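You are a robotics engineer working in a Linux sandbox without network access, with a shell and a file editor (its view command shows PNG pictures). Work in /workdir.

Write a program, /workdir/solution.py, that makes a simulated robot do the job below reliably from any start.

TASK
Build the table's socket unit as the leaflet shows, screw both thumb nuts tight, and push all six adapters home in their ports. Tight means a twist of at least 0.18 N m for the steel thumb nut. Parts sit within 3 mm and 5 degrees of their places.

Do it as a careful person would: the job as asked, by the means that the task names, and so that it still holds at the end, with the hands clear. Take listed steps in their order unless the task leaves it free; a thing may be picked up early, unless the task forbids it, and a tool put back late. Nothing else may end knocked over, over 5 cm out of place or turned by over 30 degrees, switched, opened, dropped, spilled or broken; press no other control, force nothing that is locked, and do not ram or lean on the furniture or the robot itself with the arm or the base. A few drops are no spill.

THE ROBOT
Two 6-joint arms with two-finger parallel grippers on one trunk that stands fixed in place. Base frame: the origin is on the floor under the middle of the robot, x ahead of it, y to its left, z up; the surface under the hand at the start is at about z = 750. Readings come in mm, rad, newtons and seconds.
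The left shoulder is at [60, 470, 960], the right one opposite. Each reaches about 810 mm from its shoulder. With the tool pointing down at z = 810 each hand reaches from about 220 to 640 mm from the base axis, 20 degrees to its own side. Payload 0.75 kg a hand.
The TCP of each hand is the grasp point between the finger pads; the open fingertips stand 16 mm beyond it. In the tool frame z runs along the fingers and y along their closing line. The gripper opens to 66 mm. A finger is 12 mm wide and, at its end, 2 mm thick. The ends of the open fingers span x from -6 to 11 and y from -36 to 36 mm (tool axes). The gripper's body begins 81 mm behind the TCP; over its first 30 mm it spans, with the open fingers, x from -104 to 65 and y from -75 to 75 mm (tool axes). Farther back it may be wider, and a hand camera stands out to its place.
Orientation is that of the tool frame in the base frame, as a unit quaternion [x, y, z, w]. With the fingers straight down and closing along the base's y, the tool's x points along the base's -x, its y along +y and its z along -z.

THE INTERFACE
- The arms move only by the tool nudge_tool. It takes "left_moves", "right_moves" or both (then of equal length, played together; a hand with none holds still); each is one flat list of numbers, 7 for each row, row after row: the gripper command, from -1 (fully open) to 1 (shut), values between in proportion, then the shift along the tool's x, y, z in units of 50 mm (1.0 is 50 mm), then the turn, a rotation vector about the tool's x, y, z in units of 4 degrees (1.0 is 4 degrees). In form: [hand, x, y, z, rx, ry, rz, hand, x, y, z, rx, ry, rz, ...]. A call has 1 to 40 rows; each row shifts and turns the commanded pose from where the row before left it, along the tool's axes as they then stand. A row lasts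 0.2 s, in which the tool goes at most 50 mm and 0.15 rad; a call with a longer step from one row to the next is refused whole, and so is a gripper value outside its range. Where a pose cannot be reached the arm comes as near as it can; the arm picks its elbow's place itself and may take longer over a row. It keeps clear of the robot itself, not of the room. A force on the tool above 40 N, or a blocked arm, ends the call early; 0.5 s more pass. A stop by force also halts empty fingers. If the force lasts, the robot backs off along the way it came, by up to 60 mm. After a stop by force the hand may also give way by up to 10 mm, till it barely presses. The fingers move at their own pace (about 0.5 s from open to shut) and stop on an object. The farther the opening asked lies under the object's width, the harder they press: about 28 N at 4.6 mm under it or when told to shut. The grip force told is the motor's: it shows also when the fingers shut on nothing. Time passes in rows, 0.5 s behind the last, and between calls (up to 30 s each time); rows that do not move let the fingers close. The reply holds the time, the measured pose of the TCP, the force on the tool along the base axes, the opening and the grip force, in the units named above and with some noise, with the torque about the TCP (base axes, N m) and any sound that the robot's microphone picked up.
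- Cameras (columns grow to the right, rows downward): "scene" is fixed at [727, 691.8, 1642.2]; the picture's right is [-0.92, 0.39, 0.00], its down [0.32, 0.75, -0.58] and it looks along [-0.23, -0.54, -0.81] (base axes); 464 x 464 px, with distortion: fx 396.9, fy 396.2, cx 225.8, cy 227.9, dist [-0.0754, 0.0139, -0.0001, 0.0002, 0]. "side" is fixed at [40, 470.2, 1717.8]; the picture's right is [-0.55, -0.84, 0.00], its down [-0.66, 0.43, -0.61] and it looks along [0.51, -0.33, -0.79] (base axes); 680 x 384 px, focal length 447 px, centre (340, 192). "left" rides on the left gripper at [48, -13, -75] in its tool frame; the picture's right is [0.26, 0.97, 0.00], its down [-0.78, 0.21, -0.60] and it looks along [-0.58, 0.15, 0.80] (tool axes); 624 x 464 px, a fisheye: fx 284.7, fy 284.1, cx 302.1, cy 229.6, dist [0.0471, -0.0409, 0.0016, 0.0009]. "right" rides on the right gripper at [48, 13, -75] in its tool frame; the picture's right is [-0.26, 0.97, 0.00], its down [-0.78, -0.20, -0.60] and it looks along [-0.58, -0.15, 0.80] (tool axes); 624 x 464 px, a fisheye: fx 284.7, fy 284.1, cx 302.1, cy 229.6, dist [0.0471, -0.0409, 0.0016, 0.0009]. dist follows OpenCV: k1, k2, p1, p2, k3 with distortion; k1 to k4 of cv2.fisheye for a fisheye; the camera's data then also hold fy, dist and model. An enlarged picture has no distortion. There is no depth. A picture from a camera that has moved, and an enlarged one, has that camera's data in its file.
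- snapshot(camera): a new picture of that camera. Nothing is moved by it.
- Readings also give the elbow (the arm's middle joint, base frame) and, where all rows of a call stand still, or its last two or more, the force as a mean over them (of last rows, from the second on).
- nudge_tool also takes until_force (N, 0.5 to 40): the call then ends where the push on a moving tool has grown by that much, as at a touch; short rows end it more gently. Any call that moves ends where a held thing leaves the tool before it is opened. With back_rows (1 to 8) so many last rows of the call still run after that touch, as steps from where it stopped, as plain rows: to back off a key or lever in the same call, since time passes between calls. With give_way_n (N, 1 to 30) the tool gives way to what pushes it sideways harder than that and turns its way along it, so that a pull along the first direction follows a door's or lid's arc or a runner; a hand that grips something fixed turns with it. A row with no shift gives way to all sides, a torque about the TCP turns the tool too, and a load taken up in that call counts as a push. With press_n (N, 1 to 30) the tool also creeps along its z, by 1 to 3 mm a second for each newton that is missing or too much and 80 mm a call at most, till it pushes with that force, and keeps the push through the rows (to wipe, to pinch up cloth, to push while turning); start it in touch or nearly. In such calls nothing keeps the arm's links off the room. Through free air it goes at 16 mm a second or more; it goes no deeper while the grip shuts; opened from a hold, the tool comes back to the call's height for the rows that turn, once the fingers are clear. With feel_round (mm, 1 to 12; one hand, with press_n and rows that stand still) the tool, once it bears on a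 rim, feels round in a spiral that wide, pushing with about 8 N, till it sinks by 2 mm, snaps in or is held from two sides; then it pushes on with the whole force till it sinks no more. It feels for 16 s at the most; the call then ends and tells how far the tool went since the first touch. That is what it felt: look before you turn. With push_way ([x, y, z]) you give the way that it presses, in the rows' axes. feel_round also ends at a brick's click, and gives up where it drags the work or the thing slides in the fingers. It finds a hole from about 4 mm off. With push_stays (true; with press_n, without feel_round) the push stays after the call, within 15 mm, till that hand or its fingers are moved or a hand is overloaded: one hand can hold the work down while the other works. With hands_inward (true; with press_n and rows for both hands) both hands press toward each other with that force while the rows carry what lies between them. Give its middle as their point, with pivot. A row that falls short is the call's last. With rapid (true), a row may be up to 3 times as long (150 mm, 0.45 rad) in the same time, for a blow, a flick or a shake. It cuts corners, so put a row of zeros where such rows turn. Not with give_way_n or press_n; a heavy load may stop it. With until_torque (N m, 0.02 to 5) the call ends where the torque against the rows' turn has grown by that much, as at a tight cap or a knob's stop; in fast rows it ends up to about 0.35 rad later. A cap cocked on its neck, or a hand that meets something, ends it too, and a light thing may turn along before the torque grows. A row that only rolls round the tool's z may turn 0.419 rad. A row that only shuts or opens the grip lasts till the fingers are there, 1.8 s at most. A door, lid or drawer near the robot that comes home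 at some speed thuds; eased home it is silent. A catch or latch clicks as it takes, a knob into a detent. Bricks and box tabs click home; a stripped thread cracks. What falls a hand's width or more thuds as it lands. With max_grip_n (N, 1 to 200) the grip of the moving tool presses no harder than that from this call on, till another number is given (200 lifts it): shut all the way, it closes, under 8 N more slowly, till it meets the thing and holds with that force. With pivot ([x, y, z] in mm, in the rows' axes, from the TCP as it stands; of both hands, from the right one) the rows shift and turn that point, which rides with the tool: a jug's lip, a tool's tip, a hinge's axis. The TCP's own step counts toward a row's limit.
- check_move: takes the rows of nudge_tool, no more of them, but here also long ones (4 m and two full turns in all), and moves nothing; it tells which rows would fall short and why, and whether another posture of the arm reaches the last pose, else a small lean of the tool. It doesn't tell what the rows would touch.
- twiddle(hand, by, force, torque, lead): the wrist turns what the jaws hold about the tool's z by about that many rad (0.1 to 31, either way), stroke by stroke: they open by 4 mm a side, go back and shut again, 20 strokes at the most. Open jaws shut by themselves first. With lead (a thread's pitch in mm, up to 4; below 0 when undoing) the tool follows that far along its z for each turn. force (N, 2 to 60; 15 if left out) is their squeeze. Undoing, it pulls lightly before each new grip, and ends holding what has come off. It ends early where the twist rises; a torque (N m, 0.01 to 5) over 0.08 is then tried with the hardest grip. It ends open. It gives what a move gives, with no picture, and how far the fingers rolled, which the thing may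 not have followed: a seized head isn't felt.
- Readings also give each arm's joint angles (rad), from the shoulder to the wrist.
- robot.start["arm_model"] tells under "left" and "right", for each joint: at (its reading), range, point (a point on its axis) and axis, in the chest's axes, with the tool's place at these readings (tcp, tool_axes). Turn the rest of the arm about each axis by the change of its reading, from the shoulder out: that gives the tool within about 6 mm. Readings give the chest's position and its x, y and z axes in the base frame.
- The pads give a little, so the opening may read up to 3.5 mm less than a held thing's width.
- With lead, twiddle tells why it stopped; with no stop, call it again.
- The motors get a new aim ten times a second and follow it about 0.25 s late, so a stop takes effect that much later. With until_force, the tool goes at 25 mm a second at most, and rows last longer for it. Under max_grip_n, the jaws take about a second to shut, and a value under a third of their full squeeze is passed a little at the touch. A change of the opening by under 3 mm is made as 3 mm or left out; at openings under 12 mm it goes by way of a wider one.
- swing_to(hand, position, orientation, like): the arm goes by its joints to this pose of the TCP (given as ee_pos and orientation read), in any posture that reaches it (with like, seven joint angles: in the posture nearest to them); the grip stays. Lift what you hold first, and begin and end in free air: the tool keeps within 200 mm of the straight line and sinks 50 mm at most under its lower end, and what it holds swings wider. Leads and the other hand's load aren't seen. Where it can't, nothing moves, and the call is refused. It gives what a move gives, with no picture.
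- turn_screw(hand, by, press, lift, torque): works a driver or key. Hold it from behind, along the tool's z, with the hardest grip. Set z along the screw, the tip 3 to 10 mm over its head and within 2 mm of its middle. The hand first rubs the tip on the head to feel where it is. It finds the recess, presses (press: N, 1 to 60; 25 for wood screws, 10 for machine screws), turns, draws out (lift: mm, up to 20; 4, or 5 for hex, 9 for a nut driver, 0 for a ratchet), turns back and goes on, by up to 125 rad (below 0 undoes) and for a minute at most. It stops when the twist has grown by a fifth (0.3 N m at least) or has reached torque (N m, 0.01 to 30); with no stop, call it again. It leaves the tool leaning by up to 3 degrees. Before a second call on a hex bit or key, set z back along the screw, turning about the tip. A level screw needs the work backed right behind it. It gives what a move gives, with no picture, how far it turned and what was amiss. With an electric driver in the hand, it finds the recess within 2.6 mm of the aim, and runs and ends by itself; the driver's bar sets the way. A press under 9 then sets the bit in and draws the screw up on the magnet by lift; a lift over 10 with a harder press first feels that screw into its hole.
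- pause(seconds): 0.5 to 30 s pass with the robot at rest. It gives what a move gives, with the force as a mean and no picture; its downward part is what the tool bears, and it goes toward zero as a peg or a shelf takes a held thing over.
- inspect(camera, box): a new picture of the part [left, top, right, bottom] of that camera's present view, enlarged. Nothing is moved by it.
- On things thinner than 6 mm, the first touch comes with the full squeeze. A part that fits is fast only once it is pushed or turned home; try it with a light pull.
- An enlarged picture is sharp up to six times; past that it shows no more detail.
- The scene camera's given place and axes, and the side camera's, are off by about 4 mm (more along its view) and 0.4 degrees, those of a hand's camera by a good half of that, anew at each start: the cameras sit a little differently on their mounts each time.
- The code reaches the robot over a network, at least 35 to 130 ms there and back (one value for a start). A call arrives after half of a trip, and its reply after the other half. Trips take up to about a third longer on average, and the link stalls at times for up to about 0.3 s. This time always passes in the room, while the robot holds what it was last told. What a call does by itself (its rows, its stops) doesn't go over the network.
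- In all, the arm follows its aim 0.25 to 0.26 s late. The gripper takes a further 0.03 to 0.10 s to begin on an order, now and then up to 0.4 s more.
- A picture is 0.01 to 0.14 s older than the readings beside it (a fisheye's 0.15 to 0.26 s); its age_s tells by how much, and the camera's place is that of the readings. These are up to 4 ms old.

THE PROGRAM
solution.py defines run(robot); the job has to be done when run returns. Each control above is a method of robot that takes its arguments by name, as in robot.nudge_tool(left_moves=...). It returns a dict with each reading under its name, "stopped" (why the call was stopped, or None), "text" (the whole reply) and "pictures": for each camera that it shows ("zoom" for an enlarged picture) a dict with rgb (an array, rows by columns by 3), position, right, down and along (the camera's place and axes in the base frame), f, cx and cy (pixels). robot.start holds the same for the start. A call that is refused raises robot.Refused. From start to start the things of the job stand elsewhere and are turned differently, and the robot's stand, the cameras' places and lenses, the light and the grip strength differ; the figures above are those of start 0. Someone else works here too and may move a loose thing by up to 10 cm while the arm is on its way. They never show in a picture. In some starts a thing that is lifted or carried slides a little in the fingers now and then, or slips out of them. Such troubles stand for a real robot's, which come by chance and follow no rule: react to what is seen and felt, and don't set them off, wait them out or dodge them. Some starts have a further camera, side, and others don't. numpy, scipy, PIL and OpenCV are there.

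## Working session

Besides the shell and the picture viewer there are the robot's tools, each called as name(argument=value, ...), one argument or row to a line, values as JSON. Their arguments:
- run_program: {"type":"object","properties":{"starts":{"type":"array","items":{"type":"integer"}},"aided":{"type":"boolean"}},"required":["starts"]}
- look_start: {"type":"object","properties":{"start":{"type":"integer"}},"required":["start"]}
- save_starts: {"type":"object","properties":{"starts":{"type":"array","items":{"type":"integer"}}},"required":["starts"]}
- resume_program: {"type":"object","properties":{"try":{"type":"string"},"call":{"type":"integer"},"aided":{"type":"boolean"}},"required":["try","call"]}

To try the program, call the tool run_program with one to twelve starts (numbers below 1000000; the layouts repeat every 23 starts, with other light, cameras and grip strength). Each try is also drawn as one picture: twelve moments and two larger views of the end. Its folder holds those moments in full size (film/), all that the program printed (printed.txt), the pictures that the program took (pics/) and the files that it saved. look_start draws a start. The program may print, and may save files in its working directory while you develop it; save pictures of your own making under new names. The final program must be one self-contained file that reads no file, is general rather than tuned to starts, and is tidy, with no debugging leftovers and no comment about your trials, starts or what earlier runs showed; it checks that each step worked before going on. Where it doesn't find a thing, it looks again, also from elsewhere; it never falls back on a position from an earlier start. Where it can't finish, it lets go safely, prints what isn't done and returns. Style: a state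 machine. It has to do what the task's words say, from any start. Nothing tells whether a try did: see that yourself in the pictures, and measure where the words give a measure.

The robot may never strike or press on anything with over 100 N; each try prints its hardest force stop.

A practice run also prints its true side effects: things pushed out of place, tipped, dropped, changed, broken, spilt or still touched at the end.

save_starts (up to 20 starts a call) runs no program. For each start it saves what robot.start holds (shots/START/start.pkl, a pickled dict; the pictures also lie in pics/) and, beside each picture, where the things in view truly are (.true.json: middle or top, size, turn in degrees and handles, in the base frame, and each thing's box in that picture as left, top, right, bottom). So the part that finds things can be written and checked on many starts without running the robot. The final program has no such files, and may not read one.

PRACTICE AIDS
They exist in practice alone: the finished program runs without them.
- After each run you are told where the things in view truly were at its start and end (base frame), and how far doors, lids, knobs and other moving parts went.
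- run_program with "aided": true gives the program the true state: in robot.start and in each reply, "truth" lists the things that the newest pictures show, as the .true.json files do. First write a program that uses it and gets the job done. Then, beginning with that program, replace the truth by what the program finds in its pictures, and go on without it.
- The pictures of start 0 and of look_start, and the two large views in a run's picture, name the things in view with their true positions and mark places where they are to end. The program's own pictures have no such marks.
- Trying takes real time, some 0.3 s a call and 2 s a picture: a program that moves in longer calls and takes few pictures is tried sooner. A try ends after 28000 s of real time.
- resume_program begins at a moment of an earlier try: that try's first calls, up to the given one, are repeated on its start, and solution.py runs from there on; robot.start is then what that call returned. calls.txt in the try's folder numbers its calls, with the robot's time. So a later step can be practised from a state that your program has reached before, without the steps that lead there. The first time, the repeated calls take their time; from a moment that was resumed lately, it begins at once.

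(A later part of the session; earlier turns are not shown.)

```bash
cd /workdir && cat src/00_head.py src/10_geometry.py src/20_shapes.py
```

```text
"""Builds the table socket unit."""
import itertools
from collections import namedtuple

import cv2
import numpy as np
from numpy.lib.stride_tricks import sliding_window_view
from scipy.optimize import least_squares
from scipy.spatial import ConvexHull
from scipy.spatial.transform import Rotation
# ---------------------------------------------------------------- geometry

X, Y, Z = np.eye(3)
rad = np.radians


def rot(vector):
    return cv2.Rodrigues(np.asarray(vector, float))[0]


def rotvec(matrix):
    return Rotation.from_matrix(matrix[:3, :3]).as_rotvec()


def frame(rotation=None, origin=(0, 0, 0)):
    pose = np.eye(4)
    if rotation is not None:
        pose[:3, :3] = rotation
    pose[:3, 3] = origin
    return pose


def shift(x=0.0, y=0.0, z=0.0):
    return frame(None, (x, y, z))


def turn(axis, angle):
    return frame(rot(np.asarray(axis) * angle))


def inverse(pose):
    return frame(pose[:3, :3].T, -pose[:3, :3].T @ pose[:3, 3])


def apply(pose, points):
    return np.asarray(points, float) @ pose[:3, :3].T + pose[:3, 3]


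def moved(pose, step):
    """The pose carried along a step given in the outer axes."""
    return shift(*step) @ pose


def unit(vector):
    return vector / (np.linalg.norm(vector, axis=-1, keepdims=True) + 1e-12)


def norm(vector):
    return float(np.linalg.norm(vector))


def wrap(angle):
    return (angle + np.pi) % (2 * np.pi) - np.pi


def heading(vector):
    return np.arctan2(vector[1], vector[0])


def toward(point, eye, z):
    """Where the way from a point to an eye has the height z."""
    return point + (eye - point) * (z - point[2]) / (eye[2] - point[2])


def angle_between(a, b):
    return float(np.arccos(np.clip(unit(a) @ unit(b), -1, 1)))


def small_move(twist):
    """The pose change for six numbers: a rotation vector, then a shift."""
    return frame(rot(twist[:3]), twist[3:])


def twist_of(pose):
    return np.r_[rotvec(pose), pose[:3, 3]]


def adjoint(pose):
    """Carries twists from the pose's own axes into the outer ones."""
    rotation, (x, y, z) = pose[:3, :3], pose[:3, 3]
    out = np.zeros((6, 6))
    out[:3, :3] = out[3:, 3:] = rotation
    out[3:, :3] = np.array([[0, -z, y], [z, 0, -x], [-y, x, 0]]) @ rotation
    return out


def spread(pose, degrees, mm):
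    """Covariance, in the outer axes, of an error about and along a pose's own axes."""
    columns = adjoint(pose) * np.r_[rad(degrees) * np.ones(3), mm * np.ones(3)]
    return columns @ columns.T


def carried(pose, covariance):
    columns = adjoint(pose)
    return columns @ covariance @ columns.T


def between(a, b, part):
    """The pose that lies this part of the way from a to b."""
    step = inverse(a) @ b
    return a @ frame(rot(rotvec(step) * part), step[:3, 3] * part)


def box_corners(low, high):
    return np.array(list(itertools.product(*zip(low, high))), float)


def hull_planes(points, margin=0.0):
    """Rows (normal, offset) of the convex hull; inside, normal . x + offset < 0."""
    planes = np.unique(np.round(ConvexHull(points).equations, 5), axis=0)
    planes[:, 3] -= margin
    return planes


def box_planes(low, high):
    return np.r_[np.c_[-np.eye(3), low], np.c_[np.eye(3), -np.asarray(high, float)]]


def planes_in(pose, planes):
    return planes @ inverse(pose)


def box_solids(boxes, margin=0.0):
    """The planes round boxes that are given as (pose, low corner, high corner)."""
    return [planes_in(pose, box_planes(np.subtract(low, margin), np.add(high, margin))) for pose, low, high in boxes]
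# ---------------------------------------------------------------- shapes of the things

HUES = {"red": 358, "orange": 24, "yellow": 48, "green": 128, "blue": 218}
TINTS = ["any", "dark", "light", *HUES]
WAYS = np.array([(np.cos(angle), np.sin(angle)) for angle in np.arange(16) * np.pi / 8])


class Shape:
    """A thing as the cameras see it: points along its edges, and the solids that hide them."""

    def __init__(self, spacing):
        self.spacing = spacing
        self.solids = []
        self.boxes = []
        self._rows, self._corners = [], []

    def _add(self, point, along, face_a, face_b, radius, flat, tint):
        self._rows.append(np.r_[point, unit(along), face_a, face_b, radius, flat, TINTS.index(tint)])

    def edge(self, a, b, face_a, face_b, tint="any", radius=0.0, flat=False, trim=0.0):
        """An edge between two faces. A flat one is the border of a mark: face_b points out of it."""
        a, b = np.array(a, float), np.array(b, float)
        a, b = a + trim * unit(b - a), b - trim * unit(b - a)
        count = max(2, round(norm(b - a) / self.spacing))
        for k in range(count):
            self._add(a + (b - a) * (k + 0.5) / count, b - a, face_a, face_b, radius, flat, tint)

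    def mark(self, x, y, half_x, half_y, z, tint="any", trim=0.3):
        """A rectangle on a face that looks up."""
        for side in (-1, 1):
            self.edge((x - half_x, y + side * half_y, z), (x + half_x, y + side * half_y, z),
                      Z, side * Y, tint, flat=True, trim=trim)
            self.edge((x + side * half_x, y - half_y, z), (x + side * half_x, y + half_y, z),
                      Z, side * X, tint, flat=True, trim=trim)

    def ring(self, x, y, z, radius, tint="any", count=12, face=Z, flat=True):
        for angle in np.arange(count) * 2 * np.pi / count:
            out = np.array([np.cos(angle), np.sin(angle), 0])
            self._add(np.array([x, y, z]) + radius * out, np.cross(Z, out), face, out, 0, flat, tint)

    def rod(self, x, y, z0, z1, radius, tint="any", solid=True):
        """The two outlines of an upright cylinder."""
        for side in (-1, 1):
            self.edge((x, y, z0), (x, y, z1), 0 * Z, 0 * Z, tint, radius=side * radius)
        if solid:
            self.solid((x - 0.7 * radius, y - 0.7 * radius, z0), (x + 0.7 * radius, y + 0.7 * radius, z1))

    def band(self, width, depth, z0, z1, radius, tint):
        """A stripe round an upright box of that tint."""
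        x, y = width / 2, depth / 2
        for (z, out), side in itertools.product(((z0, Z), (z1, -Z)), (-1, 1)):
            self.edge((radius - x, side * y, z), (x - radius, side * y, z), side * Y, out, tint, flat=True)
            self.edge((side * x, radius - y, z), (side * x, y - radius, z), side * X, out, tint, flat=True)

    def solid(self, low, high):
        self.solids.append(box_planes(np.add(low, 0.05), np.subtract(high, 0.05)))

    def block(self, low, high, tint="any", radius=0.0, foot=True):
        """A box whose edges are rounded by radius."""
        limits = np.array([np.add(low, radius), np.subtract(high, radius)], float)
        for along in range(3):
            first, second = (along + 1) % 3, (along + 2) % 3
            for i, j in itertools.product((0, 1), repeat=2):
                face_a, face_b = np.eye(3)[first] * (2 * i - 1), np.eye(3)[second] * (2 * j - 1)
                if foot or min(face_a[2], face_b[2]) >= 0:
                    ends = limits.copy()
                    ends[:, first], ends[:, second] = limits[i, first], limits[j, second]
                    self.edge(ends[0], ends[1], face_a, face_b, tint, radius, trim=0.5)
        for signs in itertools.product((-1, 1), (-1, 1), (-1, 1) if foot else (1,)):
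            if radius > 2:
                middle = np.where(np.array(signs) < 0, *limits)
                self._corners.append(np.r_[middle, signs, radius, TINTS.index(tint)])
        self.solid(np.add(low, 0.45 * radius), np.subtract(high, 0.45 * radius))
        self.boxes.append((np.array(low, float), np.array(high, float)))

    def done(self, own_solids=None):
        """own_solids are those that hide its own edges, if it has windows."""
        self.own_solids = self.solids if own_solids is None else own_solids
        rows = np.array(self._rows)
        self.points, self.along = rows[:, 0:3], rows[:, 3:6]
        self.face_a, self.face_b = rows[:, 6:9], rows[:, 9:12]
        self.radius, self.flat, self.tint = rows[:, 12], rows[:, 13] > 0, rows[:, 14].astype(int)
        self.corners = np.reshape(self._corners, (-1, 8))
        return self

    def _round_corners(self, eye):
        view = unit(eye - self.corners[:, :3])[:, None]
        first = unit(np.cross(view, (0.3, 0.5, 0.8)))
        out = WAYS[:, :1] * first + WAYS[:, 1:] * np.cross(view, first)
        corner, way = np.nonzero((out * self.corners[:, None, 3:6] > 0).all(2))
        out, rows = out[corner, way], self.corners[corner]
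        return (rows[:, :3] + rows[:, 6:7] * out, np.cross(view[corner, 0], out), out, rows[:, 7].astype(int),
                np.zeros(len(rows), bool))

    def seen_from(self, eye):
        """The edges that face an eye: points, their ways, outward ways, tints, and which are creases."""
        view = unit(eye - self.points)
        a, b = (self.face_a * view).sum(1), (self.face_b * view).sum(1)
        rod = ~self.face_a.any(1)
        crease = (a > 0) & (b > 0) & ~self.flat
        keep = np.where(self.flat, a > 0.12, np.maximum(a, b) > 0.03) | rod
        keep &= ~(crease & (self.radius > 1.0))
        out = np.cross(self.along, view)
        keep &= np.arange(len(keep)) * 0.618 % 1 < 1.15 * np.linalg.norm(out, axis=1)
        out = unit(out)
        lean = np.where(self.flat[:, None], self.face_b, self.face_a + self.face_b)
        out *= np.where(rod, np.sign(self.radius), np.sign((out * lean).sum(1)))[:, None]
        offset = np.where(crease[:, None], unit(lean), out)
        points = self.points + offset * np.abs(self.radius)[:, None]
        rows = points[keep], self.along[keep], out[keep], self.tint[keep], crease[keep]
        return tuple(map(np.concatenate, zip(rows, self._round_corners(eye)))) if len(self.corners) else rows


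def hidden(eye, points, solids):
    """Which points have one of the convex solids between them and the eye."""
    out = np.zeros(len(points), bool)
    for planes in solids:
        at_point = points @ planes[:, :3].T + planes[:, 3]
        slope = (planes[:, :3] @ eye + planes[:, 3]) - at_point
        crossing = -at_point / np.where(np.abs(slope) < 1e-9, 1e-9, slope)
        enter = np.where(slope < 0, crossing, 0).max(1)
        leave = np.where(slope < 0, 1, crossing).min(1)
        out |= np.maximum(enter, 0) < np.minimum(leave, 1)
    return out


# The housing's axes: origin on the table under its middle, x toward the orange bay, z up.
BAYS = {"black": -110.7, "white": -70.8, "red": -21.9, "blue": 18.0, "green": 48.9, "yellow": 79.8,
        "orange": 110.7}
MODULE_WIDTH = {colour: 45.0 if colour in ("white", "red") else 27.0 for colour in BAYS}
BAY_FLOOR, RIM, STUD_X, COLLAR_TOP, ROOF_TOP, STUD_TOP = 8.0, 25.1, 142.9, 37.5, 42.5, 59.6
LABEL_Y, LABEL_Z = -38.15, 3.6


def housing_shape(bays=True):
    shape = Shape(4.0)
    shape.block((-162.4, -44.8, 0), (162.4, 44.8, 3.3), foot=False)
    shape.block((-153.5, -26.15, 3.3), (153.5, 26.15, RIM), foot=False)
    for colour, x in BAYS.items():
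        half = MODULE_WIDTH[colour] / 2
        if bays:
            shape.mark(x, 0, half + 0.7, 23.25, RIM)
        if colour != "black":
            shape.mark(x, LABEL_Y, half - 1.93, 5.1, LABEL_Z, "light" if colour == "white" else colour)
    for x in (-STUD_X, STUD_X):
        shape.rod(x, 0, RIM + 1, COLLAR_TOP, 7.0)
        shape.rod(x, 0, COLLAR_TOP + 4, STUD_TOP - 1, 3.0)
        shape.ring(x, 0, COLLAR_TOP, 7.0)
    return shape.done()


# A module's axes: origin in the middle of its foot, x along the row of bays.
MODULE_DEPTH, SHOULDER, MODULE_TOP, HEAD_DEPTH = 45.0, 30.0, 42.0, 39.0
PORTS = {"blue": (6.9, 3.5), "green": (8.3, 3.4), "yellow": (7.2, 5.0)}
PIN_X = 9.5


def tint_of(colour):
    return colour if colour in HUES else "any"


def module_shape(colour):
    shape, x, y = Shape(1.5), MODULE_WIDTH[colour] / 2, MODULE_DEPTH / 2
    shape.block((-x, -y, 0), (x, y, SHOULDER), tint_of(colour), 1.8)
    shape.block((2 - x, -HEAD_DEPTH / 2, SHOULDER - 2), (x - 2, HEAD_DEPTH / 2, MODULE_TOP), tint_of(colour), 1.8, False)
    if colour in PORTS:
        shape.mark(0, 0, *PORTS[colour], MODULE_TOP)
    elif colour == "orange":
        shape.ring(0, 0, MODULE_TOP, 2.25, "dark")
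    elif colour == "black":
        shape.ring(0, 0, MODULE_TOP + 0.3, 9.1, count=24)
        shape.ring(0, 0, MODULE_TOP + 2.2, 6.9, "red", 24)
    else:
        for side in (-1, 1):
            shape.ring(side * PIN_X, 0, MODULE_TOP, 2.9, "dark", 16)
    return shape.done()


# A plug's axes: origin in the middle of the face that meets the module, z up its body.
Plug = namedtuple("Plug", "width depth height tip")
PLUGS = {"white": Plug(36, 22, 42, 19), "red": Plug(36, 22, 42, 19), "blue": Plug(18, 9, 40, 9),
         "green": Plug(21, 11, 50, 9), "yellow": Plug(19, 17, 40, 13), "orange": Plug(16, 12, 36, 14)}
CHARGERS = ("white", "red")


def plug_shape(colour):
    shape, (width, depth, height, tip) = Shape(1.3), PLUGS[colour]
    shape.block((-width / 2, -depth / 2, 0), (width / 2, depth / 2, height), tint_of(colour), 3.0)
    shape.band(width + 0.3, depth + 0.3, 0.74 * height - 0.85, 0.74 * height + 0.85, 3.0, tint_of(colour))
    if colour in CHARGERS:
        for side in (-1, 1):
            shape.rod(side * PIN_X, 0, 2.5 - tip, -1, 1.9)
    return shape.done()


# A thumb nut's axes: origin in the middle of its hub's underside, z up through the head.
NUT_RADIUS, NUT_HEIGHT, HUB_RADIUS, HUB_HEIGHT, BORE = 13.0, 16.0, 7.8, 4.5, 3.35


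def nut_shape():
    shape = Shape(1.2)
    shape.rod(0, 0, HUB_HEIGHT + 1.5, NUT_HEIGHT - 1.5, NUT_RADIUS - 0.2)
    shape.rod(0, 0, 0.5, HUB_HEIGHT - 0.5, HUB_RADIUS)
    shape.ring(0, 0, NUT_HEIGHT, BORE, "dark", 32)
    shape.ring(0, 0, NUT_HEIGHT, NUT_RADIUS - 0.85, count=44, flat=False)
    shape.ring(0, 0, HUB_HEIGHT + 0.4, NUT_RADIUS - 0.5, count=28, face=-Z, flat=False)
    shape.ring(0, 0, 0, HUB_RADIUS, count=20, face=-Z, flat=False)
    shape.boxes.append((np.array([-12.0, -12.0, 0.0]), np.array([12.0, 12.0, NUT_HEIGHT])))
    return shape.done()


# The hood's axes: like the housing's, with the origin at the level of its lower edges.
HOOD_X, HOOD_Y, HOOD_TOP, HOOD_ROOF, HOOD_RIM = 156.6, 29.5, 20.7, 4.5, 9.0


def hood_pieces():
    """The hood's rims and ribs, and its two sides, as boxes."""
    roof, inner = HOOD_TOP - HOOD_ROOF, HOOD_Y - HOOD_RIM
    edges = [-HOOD_X, *(x + side * (MODULE_WIDTH[colour] / 2 - 1) for colour, x in BAYS.items() for side in (-1, 1)), HOOD_X]
    pieces = [((left, -inner, roof), (right, inner, HOOD_TOP)) for left, right in zip(edges[::2], edges[1::2])]
    for near, far in ((-HOOD_Y, -inner), (inner, HOOD_Y)):
        pieces.append(((-HOOD_X, near, 0), (HOOD_X, far, HOOD_TOP)))
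    return pieces


def hood_shape(windows=BAYS):
    """In its seat the hood shows no windows, as the modules fill them."""
    shape, roof, inner = Shape(1.5), HOOD_TOP - HOOD_ROOF, HOOD_Y - HOOD_RIM
    shape.block((-HOOD_X, -HOOD_Y, roof), (HOOD_X, HOOD_Y, HOOD_TOP), foot=False)
    for side in (-1, 1):
        shape.edge((-HOOD_X, side * HOOD_Y, 0), (HOOD_X, side * HOOD_Y, 0), side * Y, -Z, "dark")
        shape.ring(side * STUD_X, 0, HOOD_TOP, 4.0, count=16)
        for colour, x in windows.items():
            half = MODULE_WIDTH[colour] / 2 - 1
            shape.edge((x - half, side * inner, HOOD_TOP), (x + half, side * inner, HOOD_TOP), Z, -side * Y)
            for z, face in ((HOOD_TOP, Z), (roof, -Z)):
                shape.edge((x + side * half, -inner, z), (x + side * half, inner, z), face, -side * X, "dark")
    shape.solids = []
    shape.solid((-HOOD_X, -HOOD_Y, 0), (HOOD_X, HOOD_Y, HOOD_TOP))
    shape.boxes = [(np.array([-HOOD_X, -HOOD_Y, 0]), np.array([HOOD_X, HOOD_Y, HOOD_TOP]))]
    return shape.done([box_planes(np.add(low, 0.05) * (1, 1, 0) + (0, 0, roof + 0.05), np.subtract(high, 0.05))
                       for low, high in hood_pieces()])


# One finger in the tool's axes, its y counted outward from half the opening.
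FINGER_PIECES = [
    [(x, y, z) for xs, ys, z in (((-4.5, 5.5), (1.8, 2.6), 16), ((-20, 19), (6.6, 20), -39))
     for x in xs for y in ys],
    [(x, y, z) for xs, ys, z in (((-20, 19), (6.6, 20), -39), ((-24, 28), (8.8, 23), -50),
                                 ((-25, 29), (9.3, 23), -60), ((-19, 19), (9.3, 23), -81))
     for x in xs for y in ys]]
FINGER_SOLIDS = [hull_planes(np.array(piece) * (1, side, 1), 1.5) for side in (-1, 1) for piece in FINGER_PIECES]


def finger_solids(opening):
    sides = (-1, -1, 1, 1)
    fingers = [planes_in(shift(y=side * opening / 2), planes) for side, planes in zip(sides, FINGER_SOLIDS)]
    return fingers + [box_planes((-28, -75, -105), (28, 75, -79))]
```

```bash
cd /workdir && cat src/55_things.py src/60_plan.py
```

```text
# ---------------------------------------------------------------- the parts, and ways to hold them

PAD = 10.0
QUARTER_TURN, HALF_TURN = turn(Z, np.pi / 2), turn(Z, np.pi)
UPRIGHT, ON_FRONT, ON_BACK = np.eye(4), turn(X, np.pi / 2), turn(X, -np.pi / 2)
ON_LEFT, ON_RIGHT, UPSIDE_DOWN = turn(Y, np.pi / 2), turn(Y, -np.pi / 2), turn(X, np.pi)
Grasp = namedtuple("Grasp", "pose width cost")
Grasp.__doc__ = "The tool's pose in a part's axes, the width between the fingers, and how poor a hold it is."


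def pinch(point, yaw, tilt):
    """The tool with its pads on a point of a part."""
    return shift(*point) @ hand_pointing(rad(yaw), rad(tilt)) @ shift(z=-PAD)


def module_grasps(colour):
    """By the body; or, where room or reach is short, by the near end of the head."""
    grasps = []
    for yaw, tilt in itertools.product((0, 90, 180, 270), range(-180, 180, 5)):
        lengthwise, cost = yaw % 180 == 0, (min(abs(tilt), 65) / 45) ** 2
        width, length = (MODULE_DEPTH, MODULE_WIDTH[colour])[::1 if lengthwise else -1]
        grasps.append(Grasp(pinch((0, 0, 25.5), yaw, tilt), width, cost))
        if 30 <= abs(tilt) <= 65:
            near = -np.sign(tilt) * (length / 2 - 11.5) * apply(turn(Z, rad(yaw)), X)
            head = HEAD_DEPTH if lengthwise else width - 4
            grasps.append(Grasp(pinch(near + (0, 0, 33 + 6 * np.cos(rad(tilt)) + 4 * np.sin(rad(abs(tilt)))), yaw, tilt), head, cost + 2))
    return grasps


def plug_grasps(colour):
    """Those from which the hand's camera sees the plug end on cost more. Shallow ones suit a plug that lies."""
    width, depth, height, _ = PLUGS[colour]
    grasps = []
    for yaw, tilt, part in itertools.product((0, 90, 180, 270), range(-130, 131, 5), (0.5, 0.72)):
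        thin, pose = yaw % 180 == 0, pinch((0, 0, part * height), yaw, tilt)
        end_on = np.exp(-((tilt + 30) / 25) ** 2)
        cost = (min(abs(tilt), 65) / 55) ** 2 + 0.3 * (part > 0.6) + 0.2 * (not thin) + 1.2 * end_on
        across, beyond = (depth, width / 2 - 11) if thin else (width, depth / 2 - 10)
        if abs(tilt) <= 65 or beyond > 0:
            grasps.append(Grasp(pose, across, cost))
        if part == 0.5 and abs(tilt) >= 30 and beyond < 0:
            way = unit(pose[:3, 2] * (1, 1, 0))
            grasps.append(Grasp(moved(pose, beyond * way), across, cost + 1))
    if colour in CHARGERS:
        for face, yaw, tilt in itertools.product((ON_FRONT, ON_BACK), (0, 180), range(-50, 51, 5)):
            pose = shift(z=height / 2) @ inverse(face) @ pinch((0, 0, 7.5), yaw, tilt)
            grasps.append(Grasp(pose, height, 3 + (tilt / 45) ** 2))
    return grasps


def nut_grasps():
    tilts = [0] + [side * tilt for tilt in (15, 30, 40, 48, 55, 90, 130) for side in (-1, 1)]
    return [Grasp(pinch((0, 0, 11), yaw, tilt), 2 * NUT_RADIUS, (min(abs(tilt), 60) / 40) ** 2)
            for yaw, tilt in itertools.product(range(0, 360, 15), tilts)]


def hood_grasps():
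    """Across both sides, or by one rim with a finger in a window."""
    rim, grasps = HOOD_Y - HOOD_RIM / 2, []
    for yaw, tilt in itertools.product((0, 180), range(-55, 56, 5)):
        grasps.append(Grasp(pinch((0, 0, 12), yaw, tilt), 2 * HOOD_Y, (tilt / 45) ** 2))
        for x, y in itertools.product((BAYS[colour] for colour in ("white", "red", "blue", "green", "yellow")), (-rim, rim)):
            grasps.append(Grasp(pinch((x, y, 15), yaw, tilt), HOOD_RIM, 2.5 + (tilt / 45) ** 2 + (x / 60) ** 2))
    return grasps


class Thing:
    """Something on the table, made of boxes. Its pose is None till it is found."""

    def __init__(self, shape, more_boxes=()):
        self.shape = shape
        self.boxes = shape.boxes + [np.array(box, float) for box in more_boxes]
        self.corners = np.concatenate([box_corners(low, high) for low, high in self.boxes])
        self.middle = (shape.boxes[0][0] + shape.boxes[-1][1]) / 2
        self.radius = np.linalg.norm(self.corners - self.middle, axis=1).max()
        self.pose = None

    @property
    def centre(self):
        return apply(self.pose, self.middle)

    def placed_boxes(self):
        return [(self.pose, low, high) for low, high in self.boxes]

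    def solids(self):
        return [planes_in(self.pose, planes) for planes in self.shape.solids]


class Tray(Thing):
    """A tray with slots, given by the colours of the parts that belong in them."""

    def __init__(self, kind, blocks, pins, slots):
        shape = Shape(4.0)
        for low, high in blocks:
            shape.block(low, high, foot=False)
        super().__init__(shape.done(), [((x - 2.5, y - 2.5, 0), (x + 2.5, y + 2.5, 20)) for x, y in pins])
        self.kind, self.slots = kind, slots

    def place_under(self, parts):
        """Takes the pose that puts most of the parts in their slots, if two or more are.

        A plug that was taken to stand crosswise in its slot is set right."""
        parts = [part for part in parts if part.kind == self.kind and part.colour in self.slots and part.pose[2, 2] > 0.9]
        slots = np.array([(*self.slots[part.colour], 0) for part in parts], float)
        places = np.array([(*part.pose[:2, 3], TABLE_Z) for part in parts])
        best = 1.0
        for i, j in itertools.combinations(range(len(parts)), 2):
            yaw = heading(places[j] - places[i]) - heading(slots[j] - slots[i])
            pose = shift(*(places[i] + places[j]) / 2) @ turn(Z, yaw) @ shift(*-(slots[i] + slots[j]) / 2)
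            lined_up = np.array([abs(part.pose[:3, 0] @ pose[:3, 0]) > np.cos(rad(7)) for part in parts])
            score = (lined_up * np.maximum(0, 1 - (np.linalg.norm(apply(pose, slots) - places, axis=1) / 8) ** 2)).sum()
            if score > best:
                best, self.pose = score, pose
        for part, slot in zip(parts, slots):
            if self.pose is not None and self.kind == "plug" and norm((part.pose[:3, 3] - apply(self.pose, slot))[:2]) < 6:
                if abs(part.pose[:3, 0] @ self.pose[:3, 0]) < 0.3:
                    part.pose = part.pose @ QUARTER_TURN


PLUG_TRAY_TOP = 24.5


def all_trays():
    return [Tray("module", [((-45, -37, 0), (135, 213, 10))], [],
                 {"white": (0, 0), "green": (95, 0), "yellow": (-5, 90), "red": (90, 90), "blue": (-15, 180),
                  "orange": (40, 180), "black": (95, 180)}),
            Tray("plug", [((-45, -112, 0), (135, -35, 8)), ((-45, -35, 0), (135, 135, PLUG_TRAY_TOP))], [(0, -80), (85, -80)],
                 {"blue": (0, 0), "orange": (0, 55), "green": (90, 55), "yellow": (90, 105)})]


class Part(Thing):
    """A thing to be built in. Its seats are given in the housing's axes; so is its pose once it sits in one."""

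    def __init__(self, kind, colour, shape, grasps, seats):
        tips = []
        if kind == "plug":
            width, depth, _, tip = PLUGS[colour]
            tips = [((-0.35 * width, -0.2 * depth, -tip), (0.35 * width, 0.2 * depth, 0))]
        super().__init__(shape, tips)
        self.kind, self.colour, self.grasps, self.seats = kind, colour, grasps, seats
        self.name = f"{colour} {kind}"
        self.tone = "steel" if kind == "nut" else colour
        self.seated_shape = hood_shape(windows={}) if kind == "hood" else shape
        self.pieces = hood_pieces() if kind == "hood" else [] if kind == "nut" else shape.boxes
        self.balls = np.concatenate([box_balls(np.eye(4), low, high, 7.0 if kind == "hood" else 4.0)
                                     for low, high in self.boxes])
        self.in_housing = self.last_seen = None
        self.sure = self.fast = self.done = self.dropped = False
        self.failed_grasps = []

    def lose(self, point):
        self.pose, self.in_housing, self.last_seen = None, None, point
        self.done = self.dropped = False

    def leans(self):
        """Whether it rests on none of its faces."""
        return self.kind != "nut" and np.abs(self.pose[2, :3]).max() < np.cos(rad(7))

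    def resting(self, face, x, y, yaw, level=TABLE_Z):
        """The part's pose as it lies on one of its faces with its middle over a point."""
        pose = turn(Z, yaw) @ face @ shift(*-self.middle)
        return moved(pose, (x, y, level - apply(pose, self.corners)[:, 2].min()))

    def ways_of_lying(self):
        """Poses over the room's origin: the usual ones, those that lean on something, and those after a fall."""
        def turns(faces, span, level=TABLE_Z):
            return [self.resting(face, 0, 0, rad(yaw), level) for face in faces
                    for yaw in np.arange(0, span, min(12, 550 / self.radius))]

        if self.kind == "hood":
            return turns([UPRIGHT], 360), [], turns([turn(X, rad(roll)) for roll in (-30, 30)], 360)
        if self.kind == "nut":
            return turns([UPRIGHT], 1) + turns([ON_FRONT], 360), [], turns([UPSIDE_DOWN], 1)
        if self.kind == "module":
            return turns([UPRIGHT], 180), [], turns([ON_FRONT, ON_LEFT], 360) + turns([UPSIDE_DOWN], 180)
        flat, fallen = turns([ON_FRONT], 360), turns([ON_LEFT], 360) + turns([UPSIDE_DOWN], 180)
        standing = turns([UPRIGHT], 180, TABLE_Z + PLUG_TRAY_TOP - PLUGS[self.colour].tip)
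        leans = [X * angle for angle in (-28, -12, 12, 28)] + [Y * angle for angle in (-60, -36, -14, 14, 36, 60)]
        leaning = turns([frame(rot(rad(lean))) @ ON_FRONT for lean in leans], 360)
        return (flat + standing, leaning, fallen) if self.colour in CHARGERS else (standing, [], flat + fallen)

    def turned(self, pose, axis, angle):
        """The pose turned about the part's middle, round an axis of the room."""
        middle = apply(pose, self.middle)
        return shift(*middle) @ turn(axis, angle) @ shift(*-middle) @ pose


def all_parts():
    """The parts in the leaflet's order."""
    def either_way(x, z):
        return [shift(x, 0, z), shift(x, 0, z) @ HALF_TURN]

    def any_way(x, z):
        return [shift(x, 0, z) @ turn(Z, rad(yaw)) for yaw in range(0, 360, 30)]

    return ([Part("module", colour, module_shape(colour), module_grasps(colour), either_way(x, BAY_FLOOR))
             for colour, x in BAYS.items()]
            + [Part("hood", "grey", hood_shape(), hood_grasps(), [shift(z=ROOF_TOP - HOOD_TOP)])]
            + [Part("nut", place, nut_shape(), nut_grasps(), any_way(x, ROOF_TOP))
               for place, x in (("right", STUD_X), ("left", -STUD_X))]
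            + [Part("plug", colour, plug_shape(colour), plug_grasps(colour), either_way(BAYS[colour], BAY_FLOOR + MODULE_TOP))
               for colour in PLUGS])
# ---------------------------------------------------------------- planning how a part gets to its place

HOVER, LIFT = 50.0, 45.0
SPARE_ROOM = 0.02
Step = namedtuple("Step", "part arm grasp source goal last")
Step.__doc__ = """One carry of a part: the arm and its grasp, the part's pose once the fingers have shut on it,
its pose afterwards, and whether that is the last of its chain."""


def ways_in_and_out(tools):
    """For each tool pose: itself, backed off along the fingers, and lifted."""
    backed = [tools @ shift(z=-distance) for distance in (0, 12, 28, HOVER)]
    lifted = [shift(z=height) @ tools for height in (15, LIFT)]
    return np.stack(backed + lifted, 1)


def finger_room(obstacles, own, tool, width, leaving=False):
    """The best play for each finger beside a part, and the gap that the hand then has on its way.

    A hand that is only leaving the part needs less play."""
    bonus = 3.0 * leaving
    poses = ways_in_and_out(tool[None])[0]
    lifted = obstacles.gaps(poses[4:], hand_balls(width), 12).min()
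    best = (-np.inf, 0.0)
    for play in (11.0, 7.0, 4.0, 1.5):
        if min(play + bonus, lifted) > best[0]:
            balls = hand_balls(min(width + 2 * play, FULL_OPENING))
            near = min(play, own.gaps(poses[:3], balls, 12).min()) + bonus
            best = max(best, (min(obstacles.gaps(poses[:4], balls, 12).min(), near, lifted), play))
    return best[1], best[0]


def own_obstacle(part, pose):
    return Obstacles([(pose, low, high) for low, high in part.pieces], table=False)


class Stance:
    """What each grasp costs an arm on a part in one pose. Gaps are worked out when they are asked for."""

    def __init__(self, arm, grasps, pose, obstacles, own, seated=False, extra=0.0, spare=0.0):
        self.arm, self.grasps, self.pose, self.obstacles, self.own, self.seated = arm, grasps, pose, obstacles, own, seated
        self.tools = pose @ np.array([grasp.pose for grasp in grasps])
        slope = np.degrees(np.arccos(np.clip(-self.tools[:, 2, 2], -1, 1)))
        room = np.full(len(grasps), -1.0)
        room[slope < 66] = arm.room_left(ways_in_and_out(self.tools[slope < 66])).min(1)
        cramped = 1.5 * np.exp(-room / 0.1) + 2.0 * seated * np.exp(-room / 0.03)
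        self.costs = np.where(room > -spare, extra + cramped + (slope / 60) ** 4, np.inf)
        self.checked = ~np.isfinite(self.costs)

    def check(self, index):
        """Adds the cost of a tight gap; tells whether that had been done before."""
        if self.checked[index]:
            return True
        _, gap = finger_room(self.obstacles, self.own, self.tools[index], self.grasps[index].width, self.seated)
        gap += 1.5 * self.seated
        self.costs[index] += 6 * np.exp(-gap / 1.5) if gap > 0.6 else np.inf
        self.checked[index] = True
        return False


def still_possible(arm, grasp, pose, obstacles, own, seated=False):
    """Whether a planned grasp can be kept on a part in this pose; it may use up the plan's margins."""
    tool = pose @ grasp.pose
    return (arm.room_left(ways_in_and_out(tool[None])).min() > -SPARE_ROOM
            and finger_room(obstacles, own, tool, grasp.width, seated)[1] > -0.5 - 2.0 * seated)


def distrust(part, grasp):
    """The cost of being like grasps that have failed on this part."""
    return sum(3 * np.exp(-(angle_between(grasp.pose[:3, 2], failed.pose[:3, 2]) / rad(15)) ** 2)
               for failed in part.failed_grasps
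               if failed.width == grasp.width and norm(grasp.pose[:3, 3] - failed.pose[:3, 3]) < 15)


def twisted_poses(part):
    """Poses into which shutting fingers can turn a part, each with its cost."""
    if part.kind == "nut":
        return [(part.pose @ turn(Z, rad(angle)), 0.0) for angle in (0, 5, 10)]
    if part.kind == "hood":
        rims = [shift(0, side * (HOOD_Y - HOOD_RIM / 2), HOOD_TOP - 3) for side in (-1, 1)]
        return [(part.pose, 0.0)] + [
            (part.pose @ rim @ turn(X, -np.sign(rim[1, 3]) * rad(angle)) @ inverse(rim), (angle / 20) ** 2)
            for rim in rims for angle in (10, 18, 25)]
    slender = part.kind == "plug" and part.colour not in CHARGERS and abs(part.pose[2, 2]) < 0.5
    angles = [0] + [side * angle for angle in (7, 14, 21, 30, 40)[:5 if slender else 3] for side in (-1, 1)]
    return [(part.turned(part.pose, Z, rad(angle)), (angle / 11) ** 2) for angle in angles]


def plan_carries(part, arms, goals, spots, obstacles, held=None, most=3):
    """The cheapest chain of carries from where the part lies to one of the goals, by way of the spots.

    If the part is in a hand already, held is that arm with its grasp, which may use up the joints' spare room."""
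    grasps = part.grasps + ([held[1]] if held else [])
    own = np.array([grasp.cost for grasp in grasps])

    def place(pose, true_pose, **options):
        return [Stance(arm, grasps, pose, obstacles, own_obstacle(part, true_pose), **options) for arm in arms]

    def table(places):
        return np.array([[stance.costs for stance in stances] for stances in places], np.float32).reshape(len(places), -1)

    if held:
        starts = [place(np.eye(4), np.eye(4))]
        for stance in starts[0]:
            stance.costs[:], stance.checked[:] = np.inf, True
        starts[0][arms.index(held[0])].costs[-1] = 0
    else:
        doubts = np.array([distrust(part, grasp) for grasp in grasps])
        pads, starts = np.array([apply(grasp.pose, (0, 0, PAD)) for grasp in grasps]), []
        for pose, cost in twisted_poses(part):
            about_pads = np.linalg.norm(apply(pose, pads) - apply(part.pose, pads), axis=1) < 4.2
            starts.append(place(pose, part.pose, extra=np.where(about_pads, cost + doubts, np.inf)))
    spare = SPARE_ROOM * (np.arange(len(grasps)) >= len(part.grasps))
    ends = [place(goal, goal, seated=True, spare=spare) for goal in goals]
    stops, best = [], (np.inf, None)
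    for count in range(1, most + 1):
        if best[0] < 4.0 * count + 2.0 or (count > 1 and not spots):
            break
        if count == 2:
            stops = [place(spot, spot) for spot in spots]
        layers = [starts] + [stops] * (count - 1) + [ends]
        while True:
            total, trail = np.zeros(len(starts)), []
            for k in range(count):
                picked = total[:, None] + table(layers[k])
                weights = np.tile(own, len(arms)) * (1.0 if k == count - 1 else 0.3) + 4.0
                sums = picked.min(0) + weights + table(layers[k + 1])
                total = sums.min(1)
                trail.append((sums.argmin(1), picked.argmin(0)))
            if not total.min() < best[0]:
                break
            index, steps, sure = int(total.argmin()), [], True
            for k in reversed(range(count)):
                choice = trail[k][0][index]
                side, number = divmod(int(choice), len(grasps))
                target = layers[k + 1][index][side]
                index = trail[k][1][choice]
                source = layers[k][index][side]
                sure &= source.check(number) & target.check(number)
                steps.insert(0, Step(part, arms[side], grasps[number], source.pose, target.pose, k == count - 1))
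            if sure:
                best = (total.min(), steps)
                break
    return best[1]
```

```bash
cd /workdir && cat src/70_bench.py src/50_room.py
```

```text
# ---------------------------------------------------------------- what stands on the table, and moving among it

PARKED = np.array([0.2, -0.3, 1.75, 0.0, 1.5, 0.3])
HOUSING_BOXES = [((-162.4, -44.8, 0), (162.4, 44.8, 3.5)), ((-153.5, -26.2, 0), (153.5, 26.2, RIM))] + [
    ((x - half, -half, 0), (x + half, half, top))
    for x in (-STUD_X, STUD_X) for half, top in ((6.5, COLLAR_TOP), (3.0, STUD_TOP))]
HOUSING_CORNERS = box_corners((-162, -45, 0), (162, 45, RIM))
OWN_BODY = [(np.eye(4), (-300, -330, TABLE_Z), (125, 330, 1300)), (np.eye(4), (-300, -600, TABLE_Z), (180, 600, 835))]
UNSURVEYED = (np.eye(4), (340, -600, TABLE_Z), (900, 600, TABLE_Z + 80))
LOW_THINGS = (np.eye(4), (200, -600, TABLE_Z), (900, 600, TABLE_Z + 38))
BACK_OF_TABLE = (np.eye(4), (660, -330, TABLE_Z), (900, 330, TABLE_Z + 350))
LEAFLET_BOXES = [(shift(y=150) @ turn(X, -rad(15)), (-195, 0, 0), (195, 20, 340)), (np.eye(4), (-195, 150, 0), (195, 345, 5))]


class Trouble(Exception):
    """A step didn't work out and has to be thought over. Its weight tells how much patience it uses up."""

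    def __init__(self, text, weight=1):
        super().__init__(text)
        self.weight = weight


class Bench:
    """Knows where things are, and takes the hands and cameras to them."""

    def __init__(self, robot):
        self.rig = Rig(robot)
        self.arms, self.calibration = self.rig.arms, self.rig.calibration
        self.parts, self.trays = all_parts(), all_trays()
        self.housing_shape = housing_shape()
        self.fixtures = [BACK_OF_TABLE]
        self.surveyed, self.housing_seen = False, True

    @property
    def housing(self):
        return self.calibration.housing

    def part(self, colour, kind):
        return next(part for part in self.parts if (part.colour, part.kind) == (colour, kind))

    def lying(self, *skip):
        held = [arm.load for arm in self.arms]
        return [part for part in self.parts if part.pose is not None and part not in skip and part not in held]

    def fixed_boxes(self):
        return self.fixtures + OWN_BODY + [(self.housing, *box) for box in HOUSING_BOXES if self.housing is not None]

    def known(self, *skip):
        return self.lying(*skip) + [tray for tray in self.trays if tray.pose is not None and tray not in skip]

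    def obstacles(self, *skip, more=()):
        boxes = [box for thing in self.known(*skip) for box in thing.placed_boxes()]
        return Obstacles([*self.fixed_boxes(), *boxes, *more] + [UNSURVEYED] * (not self.surveyed))

    def solids(self, *skip):
        """What can hide a part from a camera."""
        return box_solids(self.fixed_boxes(), -0.4) + [planes for thing in self.known(*skip) for planes in thing.solids()]

    @staticmethod
    def hold(arm):
        """The pose of the held part in the tool's axes."""
        return arm.mount @ arm.load_in_view

    def balls(self, arm):
        balls = hand_balls(arm.opening)
        if arm.load is not None:
            own = arm.load.balls
            balls = np.r_[balls, np.c_[apply(self.hold(arm), own[:, :3]), own[:, 3]]]
        return balls

    def travel(self, arm, goal, rest=1):
        """Takes a hand to a pose, or to joint angles, once the other hand is out of the way."""
        for other in self.arms:
            if other is not arm and np.abs(other.joints - PARKED).max() > 0.2:
                self.swing(other, PARKED, 0)
        self.swing(arm, arm.joints_for(goal) if goal.shape == (4, 4) else goal, rest)

    def swing(self, arm, joints, rest):
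        """Goes high over the table where it can. A hand that is hemmed in rises first."""
        if np.isnan(joints).any():
            raise Blocked("a pose is out of reach")
        for _ in range(3):
            for obstacles in (self.obstacles(more=[LOW_THINGS]), self.obstacles()):
                stops = route(arm, arm.joints, joints, obstacles, self.balls(arm))
                if stops is not None:
                    self.rig.follow(arm, [q for a, b in zip(stops, stops[1:]) for q in self.rig.sweep(arm, a, b)], rest)
                    return
            self.rig.glide(arm, moved(arm.tool, (0, 0, 30)), 15)
        raise Blocked("no clear way was found")

    def spots(self, part, aside=False):
        """Poses in which a part can be laid down on the bare table, to be taken anew or to be out of the way."""
        obstacles, hood = self.obstacles(part), part.kind == "hood"
        places = np.array([shift(x, y, TABLE_Z + 8) for x in range(270, 421, 25) for y in range(-300, 301, 25)])
        reach = balls_filling((-45, -175, -8), (45, 175, 8), 8) if hood else np.array([(0, 0, 0, part.radius + 12)])
        obstacles.table = False
        gaps = obstacles.gaps(places, reach, 30)
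        wishes = [(330, 90), (330, -90)] if hood else [(310, 0), (310, 90), (310, -90), (310, 220), (310, -220)]
        if aside:
            wishes = [(300, 300), (300, -300)]
        costs = [np.linalg.norm(places[:, :2, 3] - wish, axis=1) - 4 * gaps + 1e4 * (gaps < 0) for wish in wishes]
        points = {tuple(places[cost.argmin(), :2, 3]) for cost in costs if cost.min() < 5e3}
        faces, holder = [UPRIGHT], next((arm for arm in self.arms if arm.load is part), None)
        if part.kind == "plug":
            edgewise = abs(part.pose[2, 0] if holder is None else self.hold(holder)[1, 1]) > 0.7
            faces = [ON_LEFT, ON_RIGHT] if edgewise else [ON_FRONT, ON_BACK]
        if part.kind == "module" and part.pose[2, 2] < -0.5:
            faces += [ON_LEFT, ON_RIGHT]
        yaws = (-90, 90) if hood else (0,) if part.kind == "nut" else range(0, 360, 30)
        return [part.resting(face, x, y, rad(yaw)) for face in faces for x, y in sorted(points) for yaw in yaws]

    def neighbours(self, part, pose, reach):
        """The loose parts that lie within reach of a part in this pose, the nearest first."""
        own = Obstacles([(pose, low, high) for low, high in part.boxes], table=False)
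        gaps = {other: own.gaps(other.pose, other.balls, reach)[0] for other in self.lying(part) if other.in_housing is None}
        return sorted((other for other in gaps if gaps[other] < reach), key=gaps.get)

    def fit_housing(self, picture, least=0.6, widely=False):
        """Where the housing lies as this picture sees it; the calibration learns from that."""
        fit = self.fit_housing_at(picture, self.housing, picture.housing_doubt)
        if fit.support < 0.88:
            afresh = self.fit_afresh(picture, widely)
            if afresh.support > max(fit.support + 0.08, 0.8):
                fit = afresh
                if self.surveyed:
                    self.housing_may_have_slid(10.0, 30.0)
        self.housing_seen = fit.support >= least and fit.count >= 40
        if not self.housing_seen:
            return None
        seen = inverse(picture.pose) @ fit.pose
        self.learn_housing(picture, fit)
        return picture.pose @ seen

    def fit_housing_at(self, picture, guess, doubt):
        solids = self.load_solids(picture)
        for part in self.lying():
            pose = part.pose if part.in_housing is None else guess @ part.in_housing
            solids += [planes_in(pose, planes) for planes in part.shape.solids]
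        return fit_shape(picture, self.housing_shape, guess, doubt, solids)

    def fit_afresh(self, picture, widely=False):
        """Fits the housing by its row of labels; widely, also by its outline, anywhere near where it was."""
        fits = [self.fit_housing_at(picture, guess, spread(guess, (5, 5, 4), (8, 8, 25))) for guess in label_rows(picture, TABLE_Z)]
        if widely:
            view = Overhead(picture, apply(self.housing, (0, 0, LABEL_Z)), 240, 1.6, self.load_solids(picture))
            poses = [self.housing @ turn(Z, rad(angle)) for angle in np.arange(-12, 13, 1.0)]
            fits += [self.fit_housing_at(picture, guess, spread(guess, (0.7, 0.7, 1.0), 2.0))
                     for _, guess in view.search(housing_shape(bays=False), poses, 40, 4)]
        return max([NO_FIT] + [fit for fit in fits if fit.count > 110], key=lambda fit: fit.support)

    def housing_may_have_slid(self, degrees, mm):
        self.calibration.restart(self.housing, degrees, mm)

    def learn_housing(self, picture, fit):
        self.calibration.add(picture, fit)
        for part in self.parts:
            if part.in_housing is not None:
                part.pose = self.housing @ part.in_housing

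    def fit_part(self, picture, part, poses, reach, degrees=(1.0, 1.0, 4.0), depth=3.0, most=3, fine=False):
        """The best fit of a part that lies within reach of one of the poses, which share their middle."""
        solids, middle = self.solids(part), apply(poses[0], part.middle)
        view = Overhead(picture, middle, 1.6 * part.radius + reach, part.radius / (80 if fine else 36), solids)
        fits = [NO_FIT._replace(pose=poses[0])]
        for _, pose in view.search(part.shape, poses, reach, most):
            middle = apply(pose, part.middle)
            ray = np.r_[0, 0, 0, depth * unit(middle - picture.pose[:3, 3])]
            doubt = spread(shift(*middle), degrees, 0.03 * part.radius) + np.outer(ray, ray)
            fits.append(fit_shape(picture, part.shape, pose, doubt, solids, tries=16))
        return max(fits, key=lambda fit: fit.support)

    def fit_askew(self, picture, part, level_fit):
        """Lets a fit tilt and rise, as a part does that fell onto something. That has to make it much better."""
        best = fit = level_fit
        for _ in range(3):
            ray = np.r_[0, 0, 0, 8 * unit(apply(fit.pose, part.middle) - picture.pose[:3, 3])]
            doubt = spread(fit.pose @ shift(*part.middle), (6.0, 3.0, 1.0) if part.kind == "hood" else 8.0, 2.5)
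            fit = fit_shape(picture, part.shape, fit.pose, doubt + np.outer(ray, ray), self.solids(part))
            if fit.support > max(best.support, level_fit.support + 0.06) and fit.count > 0.7 * level_fit.count:
                best = fit
        return best

    def look_again(self, arm, part):
        """Fits a part near where it was, from where the hand is. Tells whether it is there."""
        angles, good, least = ((0, -2, 2), 0.82, 0.72) if part.kind == "hood" else ((0, -10, 10), 0.65, 0.5)
        poses, best = [part.turned(part.pose, Z, rad(angle)) for angle in angles], NO_FIT
        for reach in (14, 35):
            corners = part.middle + (1 + reach / part.radius) * (part.corners - part.middle)
            picture = self.rig.picture(arm, apply(part.pose, corners))
            fit = self.fit_part(picture, part, poses, reach)
            if part.dropped and 0.45 < fit.support < 0.88:
                fit = self.fit_askew(picture, part, fit)
            if fit.support > best.support + 0.08 and (reach < 20 or fit.support > good):
                best = fit
            if best.support > good:
                break
        if best.support > least:
            spin = rotvec(inverse(part.pose) @ best.pose)[2] if part.kind == "nut" else 0.0
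            part.pose = best.pose @ turn(Z, -spin)
        return best.support > least

    def fit_load(self, picture, others=()):
        """Fits the held part: at first as if it had hardly moved in the fingers, at last as if it had slid or swung.

        A fit that strays from the hold as it was taken has to be the better by a handicap."""
        arm, part, solids = picture.arm, picture.arm.load, self.solids()
        pads, latest = picture.pose @ inverse(arm.mount) @ shift(z=PAD), picture.pose @ arm.load_in_view
        taken = [picture.pose @ guess for guess in (arm.first_in_view, *others)]
        ribs_show = part.kind == "hood" and latest[2, 3] > TABLE_Z + 35
        near = [latest] * (arm.load_in_view is not arm.first_in_view) + [latest @ shift(x=mm) for mm in (-6, -3, 3, 6) if ribs_show]
        ways = [way - (way @ pads[:3, 1]) * pads[:3, 1] for way in (-Z, pads[:3, 2])]
        slid = [moved(pads @ turn(Y, rad(angle)) @ inverse(pads) @ latest, step) for angle in (0, -15, 15, -30, 30)
                for step in (0 * Z, *(mm * way for way in ways for mm in (6, 13)))]
        tight, loose = spread(pads, (0.7, 2.0, 0.7), (1.5, 0.8, 1.5)), spread(pads, (3.0, 12.0, 3.0), (4.0, 1.0, 4.0))
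        caution = 0.08 if part.kind == "plug" and part.colour not in CHARGERS else 0.01
        score, best, strayed = -1.0, NO_FIT, False
        for guesses, doubt, handicap, enough in ((taken, tight, 0.0, 1.0), (near, tight, caution, 0.72),
                                                 ([latest], loose, caution + 0.1, 0.62), (slid, loose / 3, caution + 0.2, 0.0)):
            for guess in guesses:
                fit = fit_shape(picture, part.shape, guess, doubt, solids, widest=90)
                if fit.support - handicap > score and fit.count >= 0.6 * best.count:
                    score, best, strayed = fit.support - handicap, fit, guess is not taken[0] and guess is not latest or doubt is not tight
            if score > enough:
                break
        if best.support > 0.45:
            arm.load_in_view = inverse(picture.pose) @ best.pose
            if strayed:
                arm.first_in_view = arm.load_in_view
        return best

    @staticmethod
    def load_solids(picture):
        arm = picture.arm
        return [] if arm.load is None else [planes_in(picture.pose @ arm.load_in_view, planes) for planes in arm.load.shape.solids]
# ---------------------------------------------------------------- keeping clear of things

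def grid(low, high, step):
    axes = [np.linspace(a, b, int(np.ceil(abs(b - a) / step)) + 1) for a, b in zip(low, high)]
    return np.array(list(itertools.product(*axes)))


def balls_filling(low, high, radius):
    """Rows (x, y, z, radius) of balls that line a box from inside."""
    low, high = np.add(low, 0.8 * radius), np.subtract(high, 0.8 * radius)
    points = grid(low, np.maximum(low, high), 1.3 * radius)
    points = points[(np.isclose(points, low) | np.isclose(points, np.maximum(low, high))).any(1)]
    return np.c_[points, np.full(len(points), radius)]


def finger_balls():
    """One finger, its y counted outward from half the opening."""
    levels = [16, -39, -50, -60, -81]
    outline = np.array([(-5.5, 6.5, 0, 2.5), (-20, 19, 3, 20), (-24, 28, 5.5, 23), (-25, 29, 6, 23), (-19, 19, 7, 23)])
    balls = []
    for z in (15, 12, 9, 6, 2, -2, -7, -12, -18, -25, -33, -42, -52, -63, -74):
        x0, x1, y0, y1 = (np.interp(-z, -np.array(levels), column) for column in outline.T)
        radius = (y1 - y0) / 2
        for x in np.linspace(x0 + radius, x1 - radius, int(np.ceil((x1 - x0) / max(1.5 * radius, 3.5)))):
            balls.append((x, (y0 + y1) / 2, z, radius))
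    return np.array(balls)


FINGER_BALLS = finger_balls()
BODY_BALLS = np.concatenate([
    balls_filling((-28, -75, -105), (28, 75, -81), 10), balls_filling((43, -26, -98), (66, 26, -69), 8),
    balls_filling((-116, -32, -138), (-62, 32, -83), 12), balls_filling((-70, -30, -150), (50, 30, -95), 20),
    balls_filling((-45, -50, -235), (45, 50, -105), 28)])


def hand_balls(opening):
    finger = FINGER_BALLS + (0, opening / 2, 0, 0)
    return np.concatenate([finger, finger * (1, -1, 1, 1), BODY_BALLS])


def box_balls(pose, low, high, radius=3.0):
    balls = balls_filling(low, high, min(radius, 0.5 * np.subtract(high, low).min()))
    return np.c_[apply(pose, balls[:, :3]), balls[:, 3]]


class Obstacles:
    """Boxes, each given as (pose, low corner, high corner), and the table top."""

    def __init__(self, boxes, table=True):
        self.table = table
        self.halves = [np.subtract(high, low) / 2 for _, low, high in boxes]
        self.inward = [inverse(pose @ shift(*np.add(low, high) / 2)) for pose, low, high in boxes]

    def gaps(self, poses, balls, enough=30.0):
        """For each pose, the least gap between the balls that ride with it and any obstacle, up to enough."""
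        poses = np.reshape(poses, (-1, 4, 4))
        points = balls[:, :3] @ poses[:, :3, :3].transpose(0, 2, 1) + poses[:, None, :3, 3]
        radii = np.broadcast_to(balls[:, 3], points.shape[:2])
        lowest = points[..., 2] - radii
        gaps = np.minimum(lowest.min(1) - TABLE_Z, enough) if self.table else np.full(len(poses), enough)
        owner = np.broadcast_to(np.arange(len(poses))[:, None], radii.shape).ravel()
        points, radii, lowest = points.reshape(-1, 3), radii.ravel(), lowest.ravel()
        for inward, half in zip(self.inward, self.halves):
            top = inverse(inward)[2, 3] + np.abs(inward[:3, 2]) @ half
            near = np.nonzero(lowest < top + enough)[0]
            beyond = np.abs(apply(inward, points[near])) - half
            close = beyond.max(1) < enough + radii[near]
            beyond, near = beyond[close], near[close]
            distance = np.linalg.norm(np.maximum(beyond, 0), axis=1) + np.minimum(beyond.max(1), 0)
            np.minimum.at(gaps, owner[near], distance - radii[near])
        return gaps


def route(arm, start, goal, obstacles, balls, margin=14.0):
    """Joint angles to pass through from start to goal, keeping the balls clear of the obstacles; or None."""
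    end_gaps = obstacles.gaps([arm.pose_at(start), arm.pose_at(goal)], balls)

    def clear(a, b):
        count = int(np.abs(b - a) @ (30, 30, 25, 10, 12, 8)) + 3
        poses = np.array([arm.pose_at(a + (b - a) * part) for part in np.linspace(0, 1, count)])
        need = np.full(count, margin)
        for end, gap in zip((start, goal), end_gaps):
            away = np.linalg.norm(poses[:, :3, 3] - arm.pose_at(end)[:3, 3], axis=1)
            need = np.minimum(need, gap - 1 + 0.1 * away)
        return (obstacles.gaps(poses, balls) >= need).all()

    def raised(joints, amount):
        return np.maximum(joints - amount * np.array([0, 1.0, -0.35, 0, -0.5, 0]), JOINT_LOW)

    def drawn_in(joints):
        return np.r_[joints[0], 0.0, 1.55, 0.0, 1.45, joints[5]]

    ways = [[]]
    for amount in (0.1, 0.2, 0.35):
        ways += [[raised((start + goal) / 2, amount)], [raised(start, amount), raised(goal, amount)]]
    for amount in (0.1, 0.25):
        ways.append([raised(start, amount), drawn_in(start), drawn_in(goal), raised(goal, amount)])
    for way in ways:
        stops = [start, *way, goal]
        if all(clear(a, b) for a, b in zip(stops, stops[1:])):
            return stops
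    return None


VIEW_TURNS = np.array([hand_pointing(rad(yaw), rad(tilt)) @ turn(X, rad(lean))
                       for yaw in range(0, 360, 15) for tilt in range(-55, 46, 10) for lean in (-20, 0, 20)])


def viewpoints(arm, target, distance, upward=0.15):
    """Tool poses within reach from which the camera has the target a little above its middle."""
    cameras = VIEW_TURNS @ arm.mount
    ways = unit(cameras[:, :3, 2] - upward * cameras[:, :3, 1])
    cameras[:, :3, 3] = target - distance * ways
    poses = cameras @ inverse(arm.mount)
    keep = arm.room_left(poses) > 0.05
    return poses[keep], ways[keep]


def effort(start, joints):
    """About how many seconds it takes to go from the joint angles start to others."""
    return np.linalg.norm((joints - start) * (2.6, 2.4, 1.9, 1.4, 1.4, 1.4), axis=-1)


def first_clear(poses, costs, obstacles, balls, margin):
    """The number of the cheapest pose that keeps the margin, or None."""
    order = np.argsort(costs)
    order = order[np.isfinite(costs[order])]
    for first in range(0, len(order), 12):
        batch = order[first:first + 12]
        good = batch[obstacles.gaps(poses[batch], balls, margin + 1) >= margin]
        if len(good):
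            return good[0]
    return None
```

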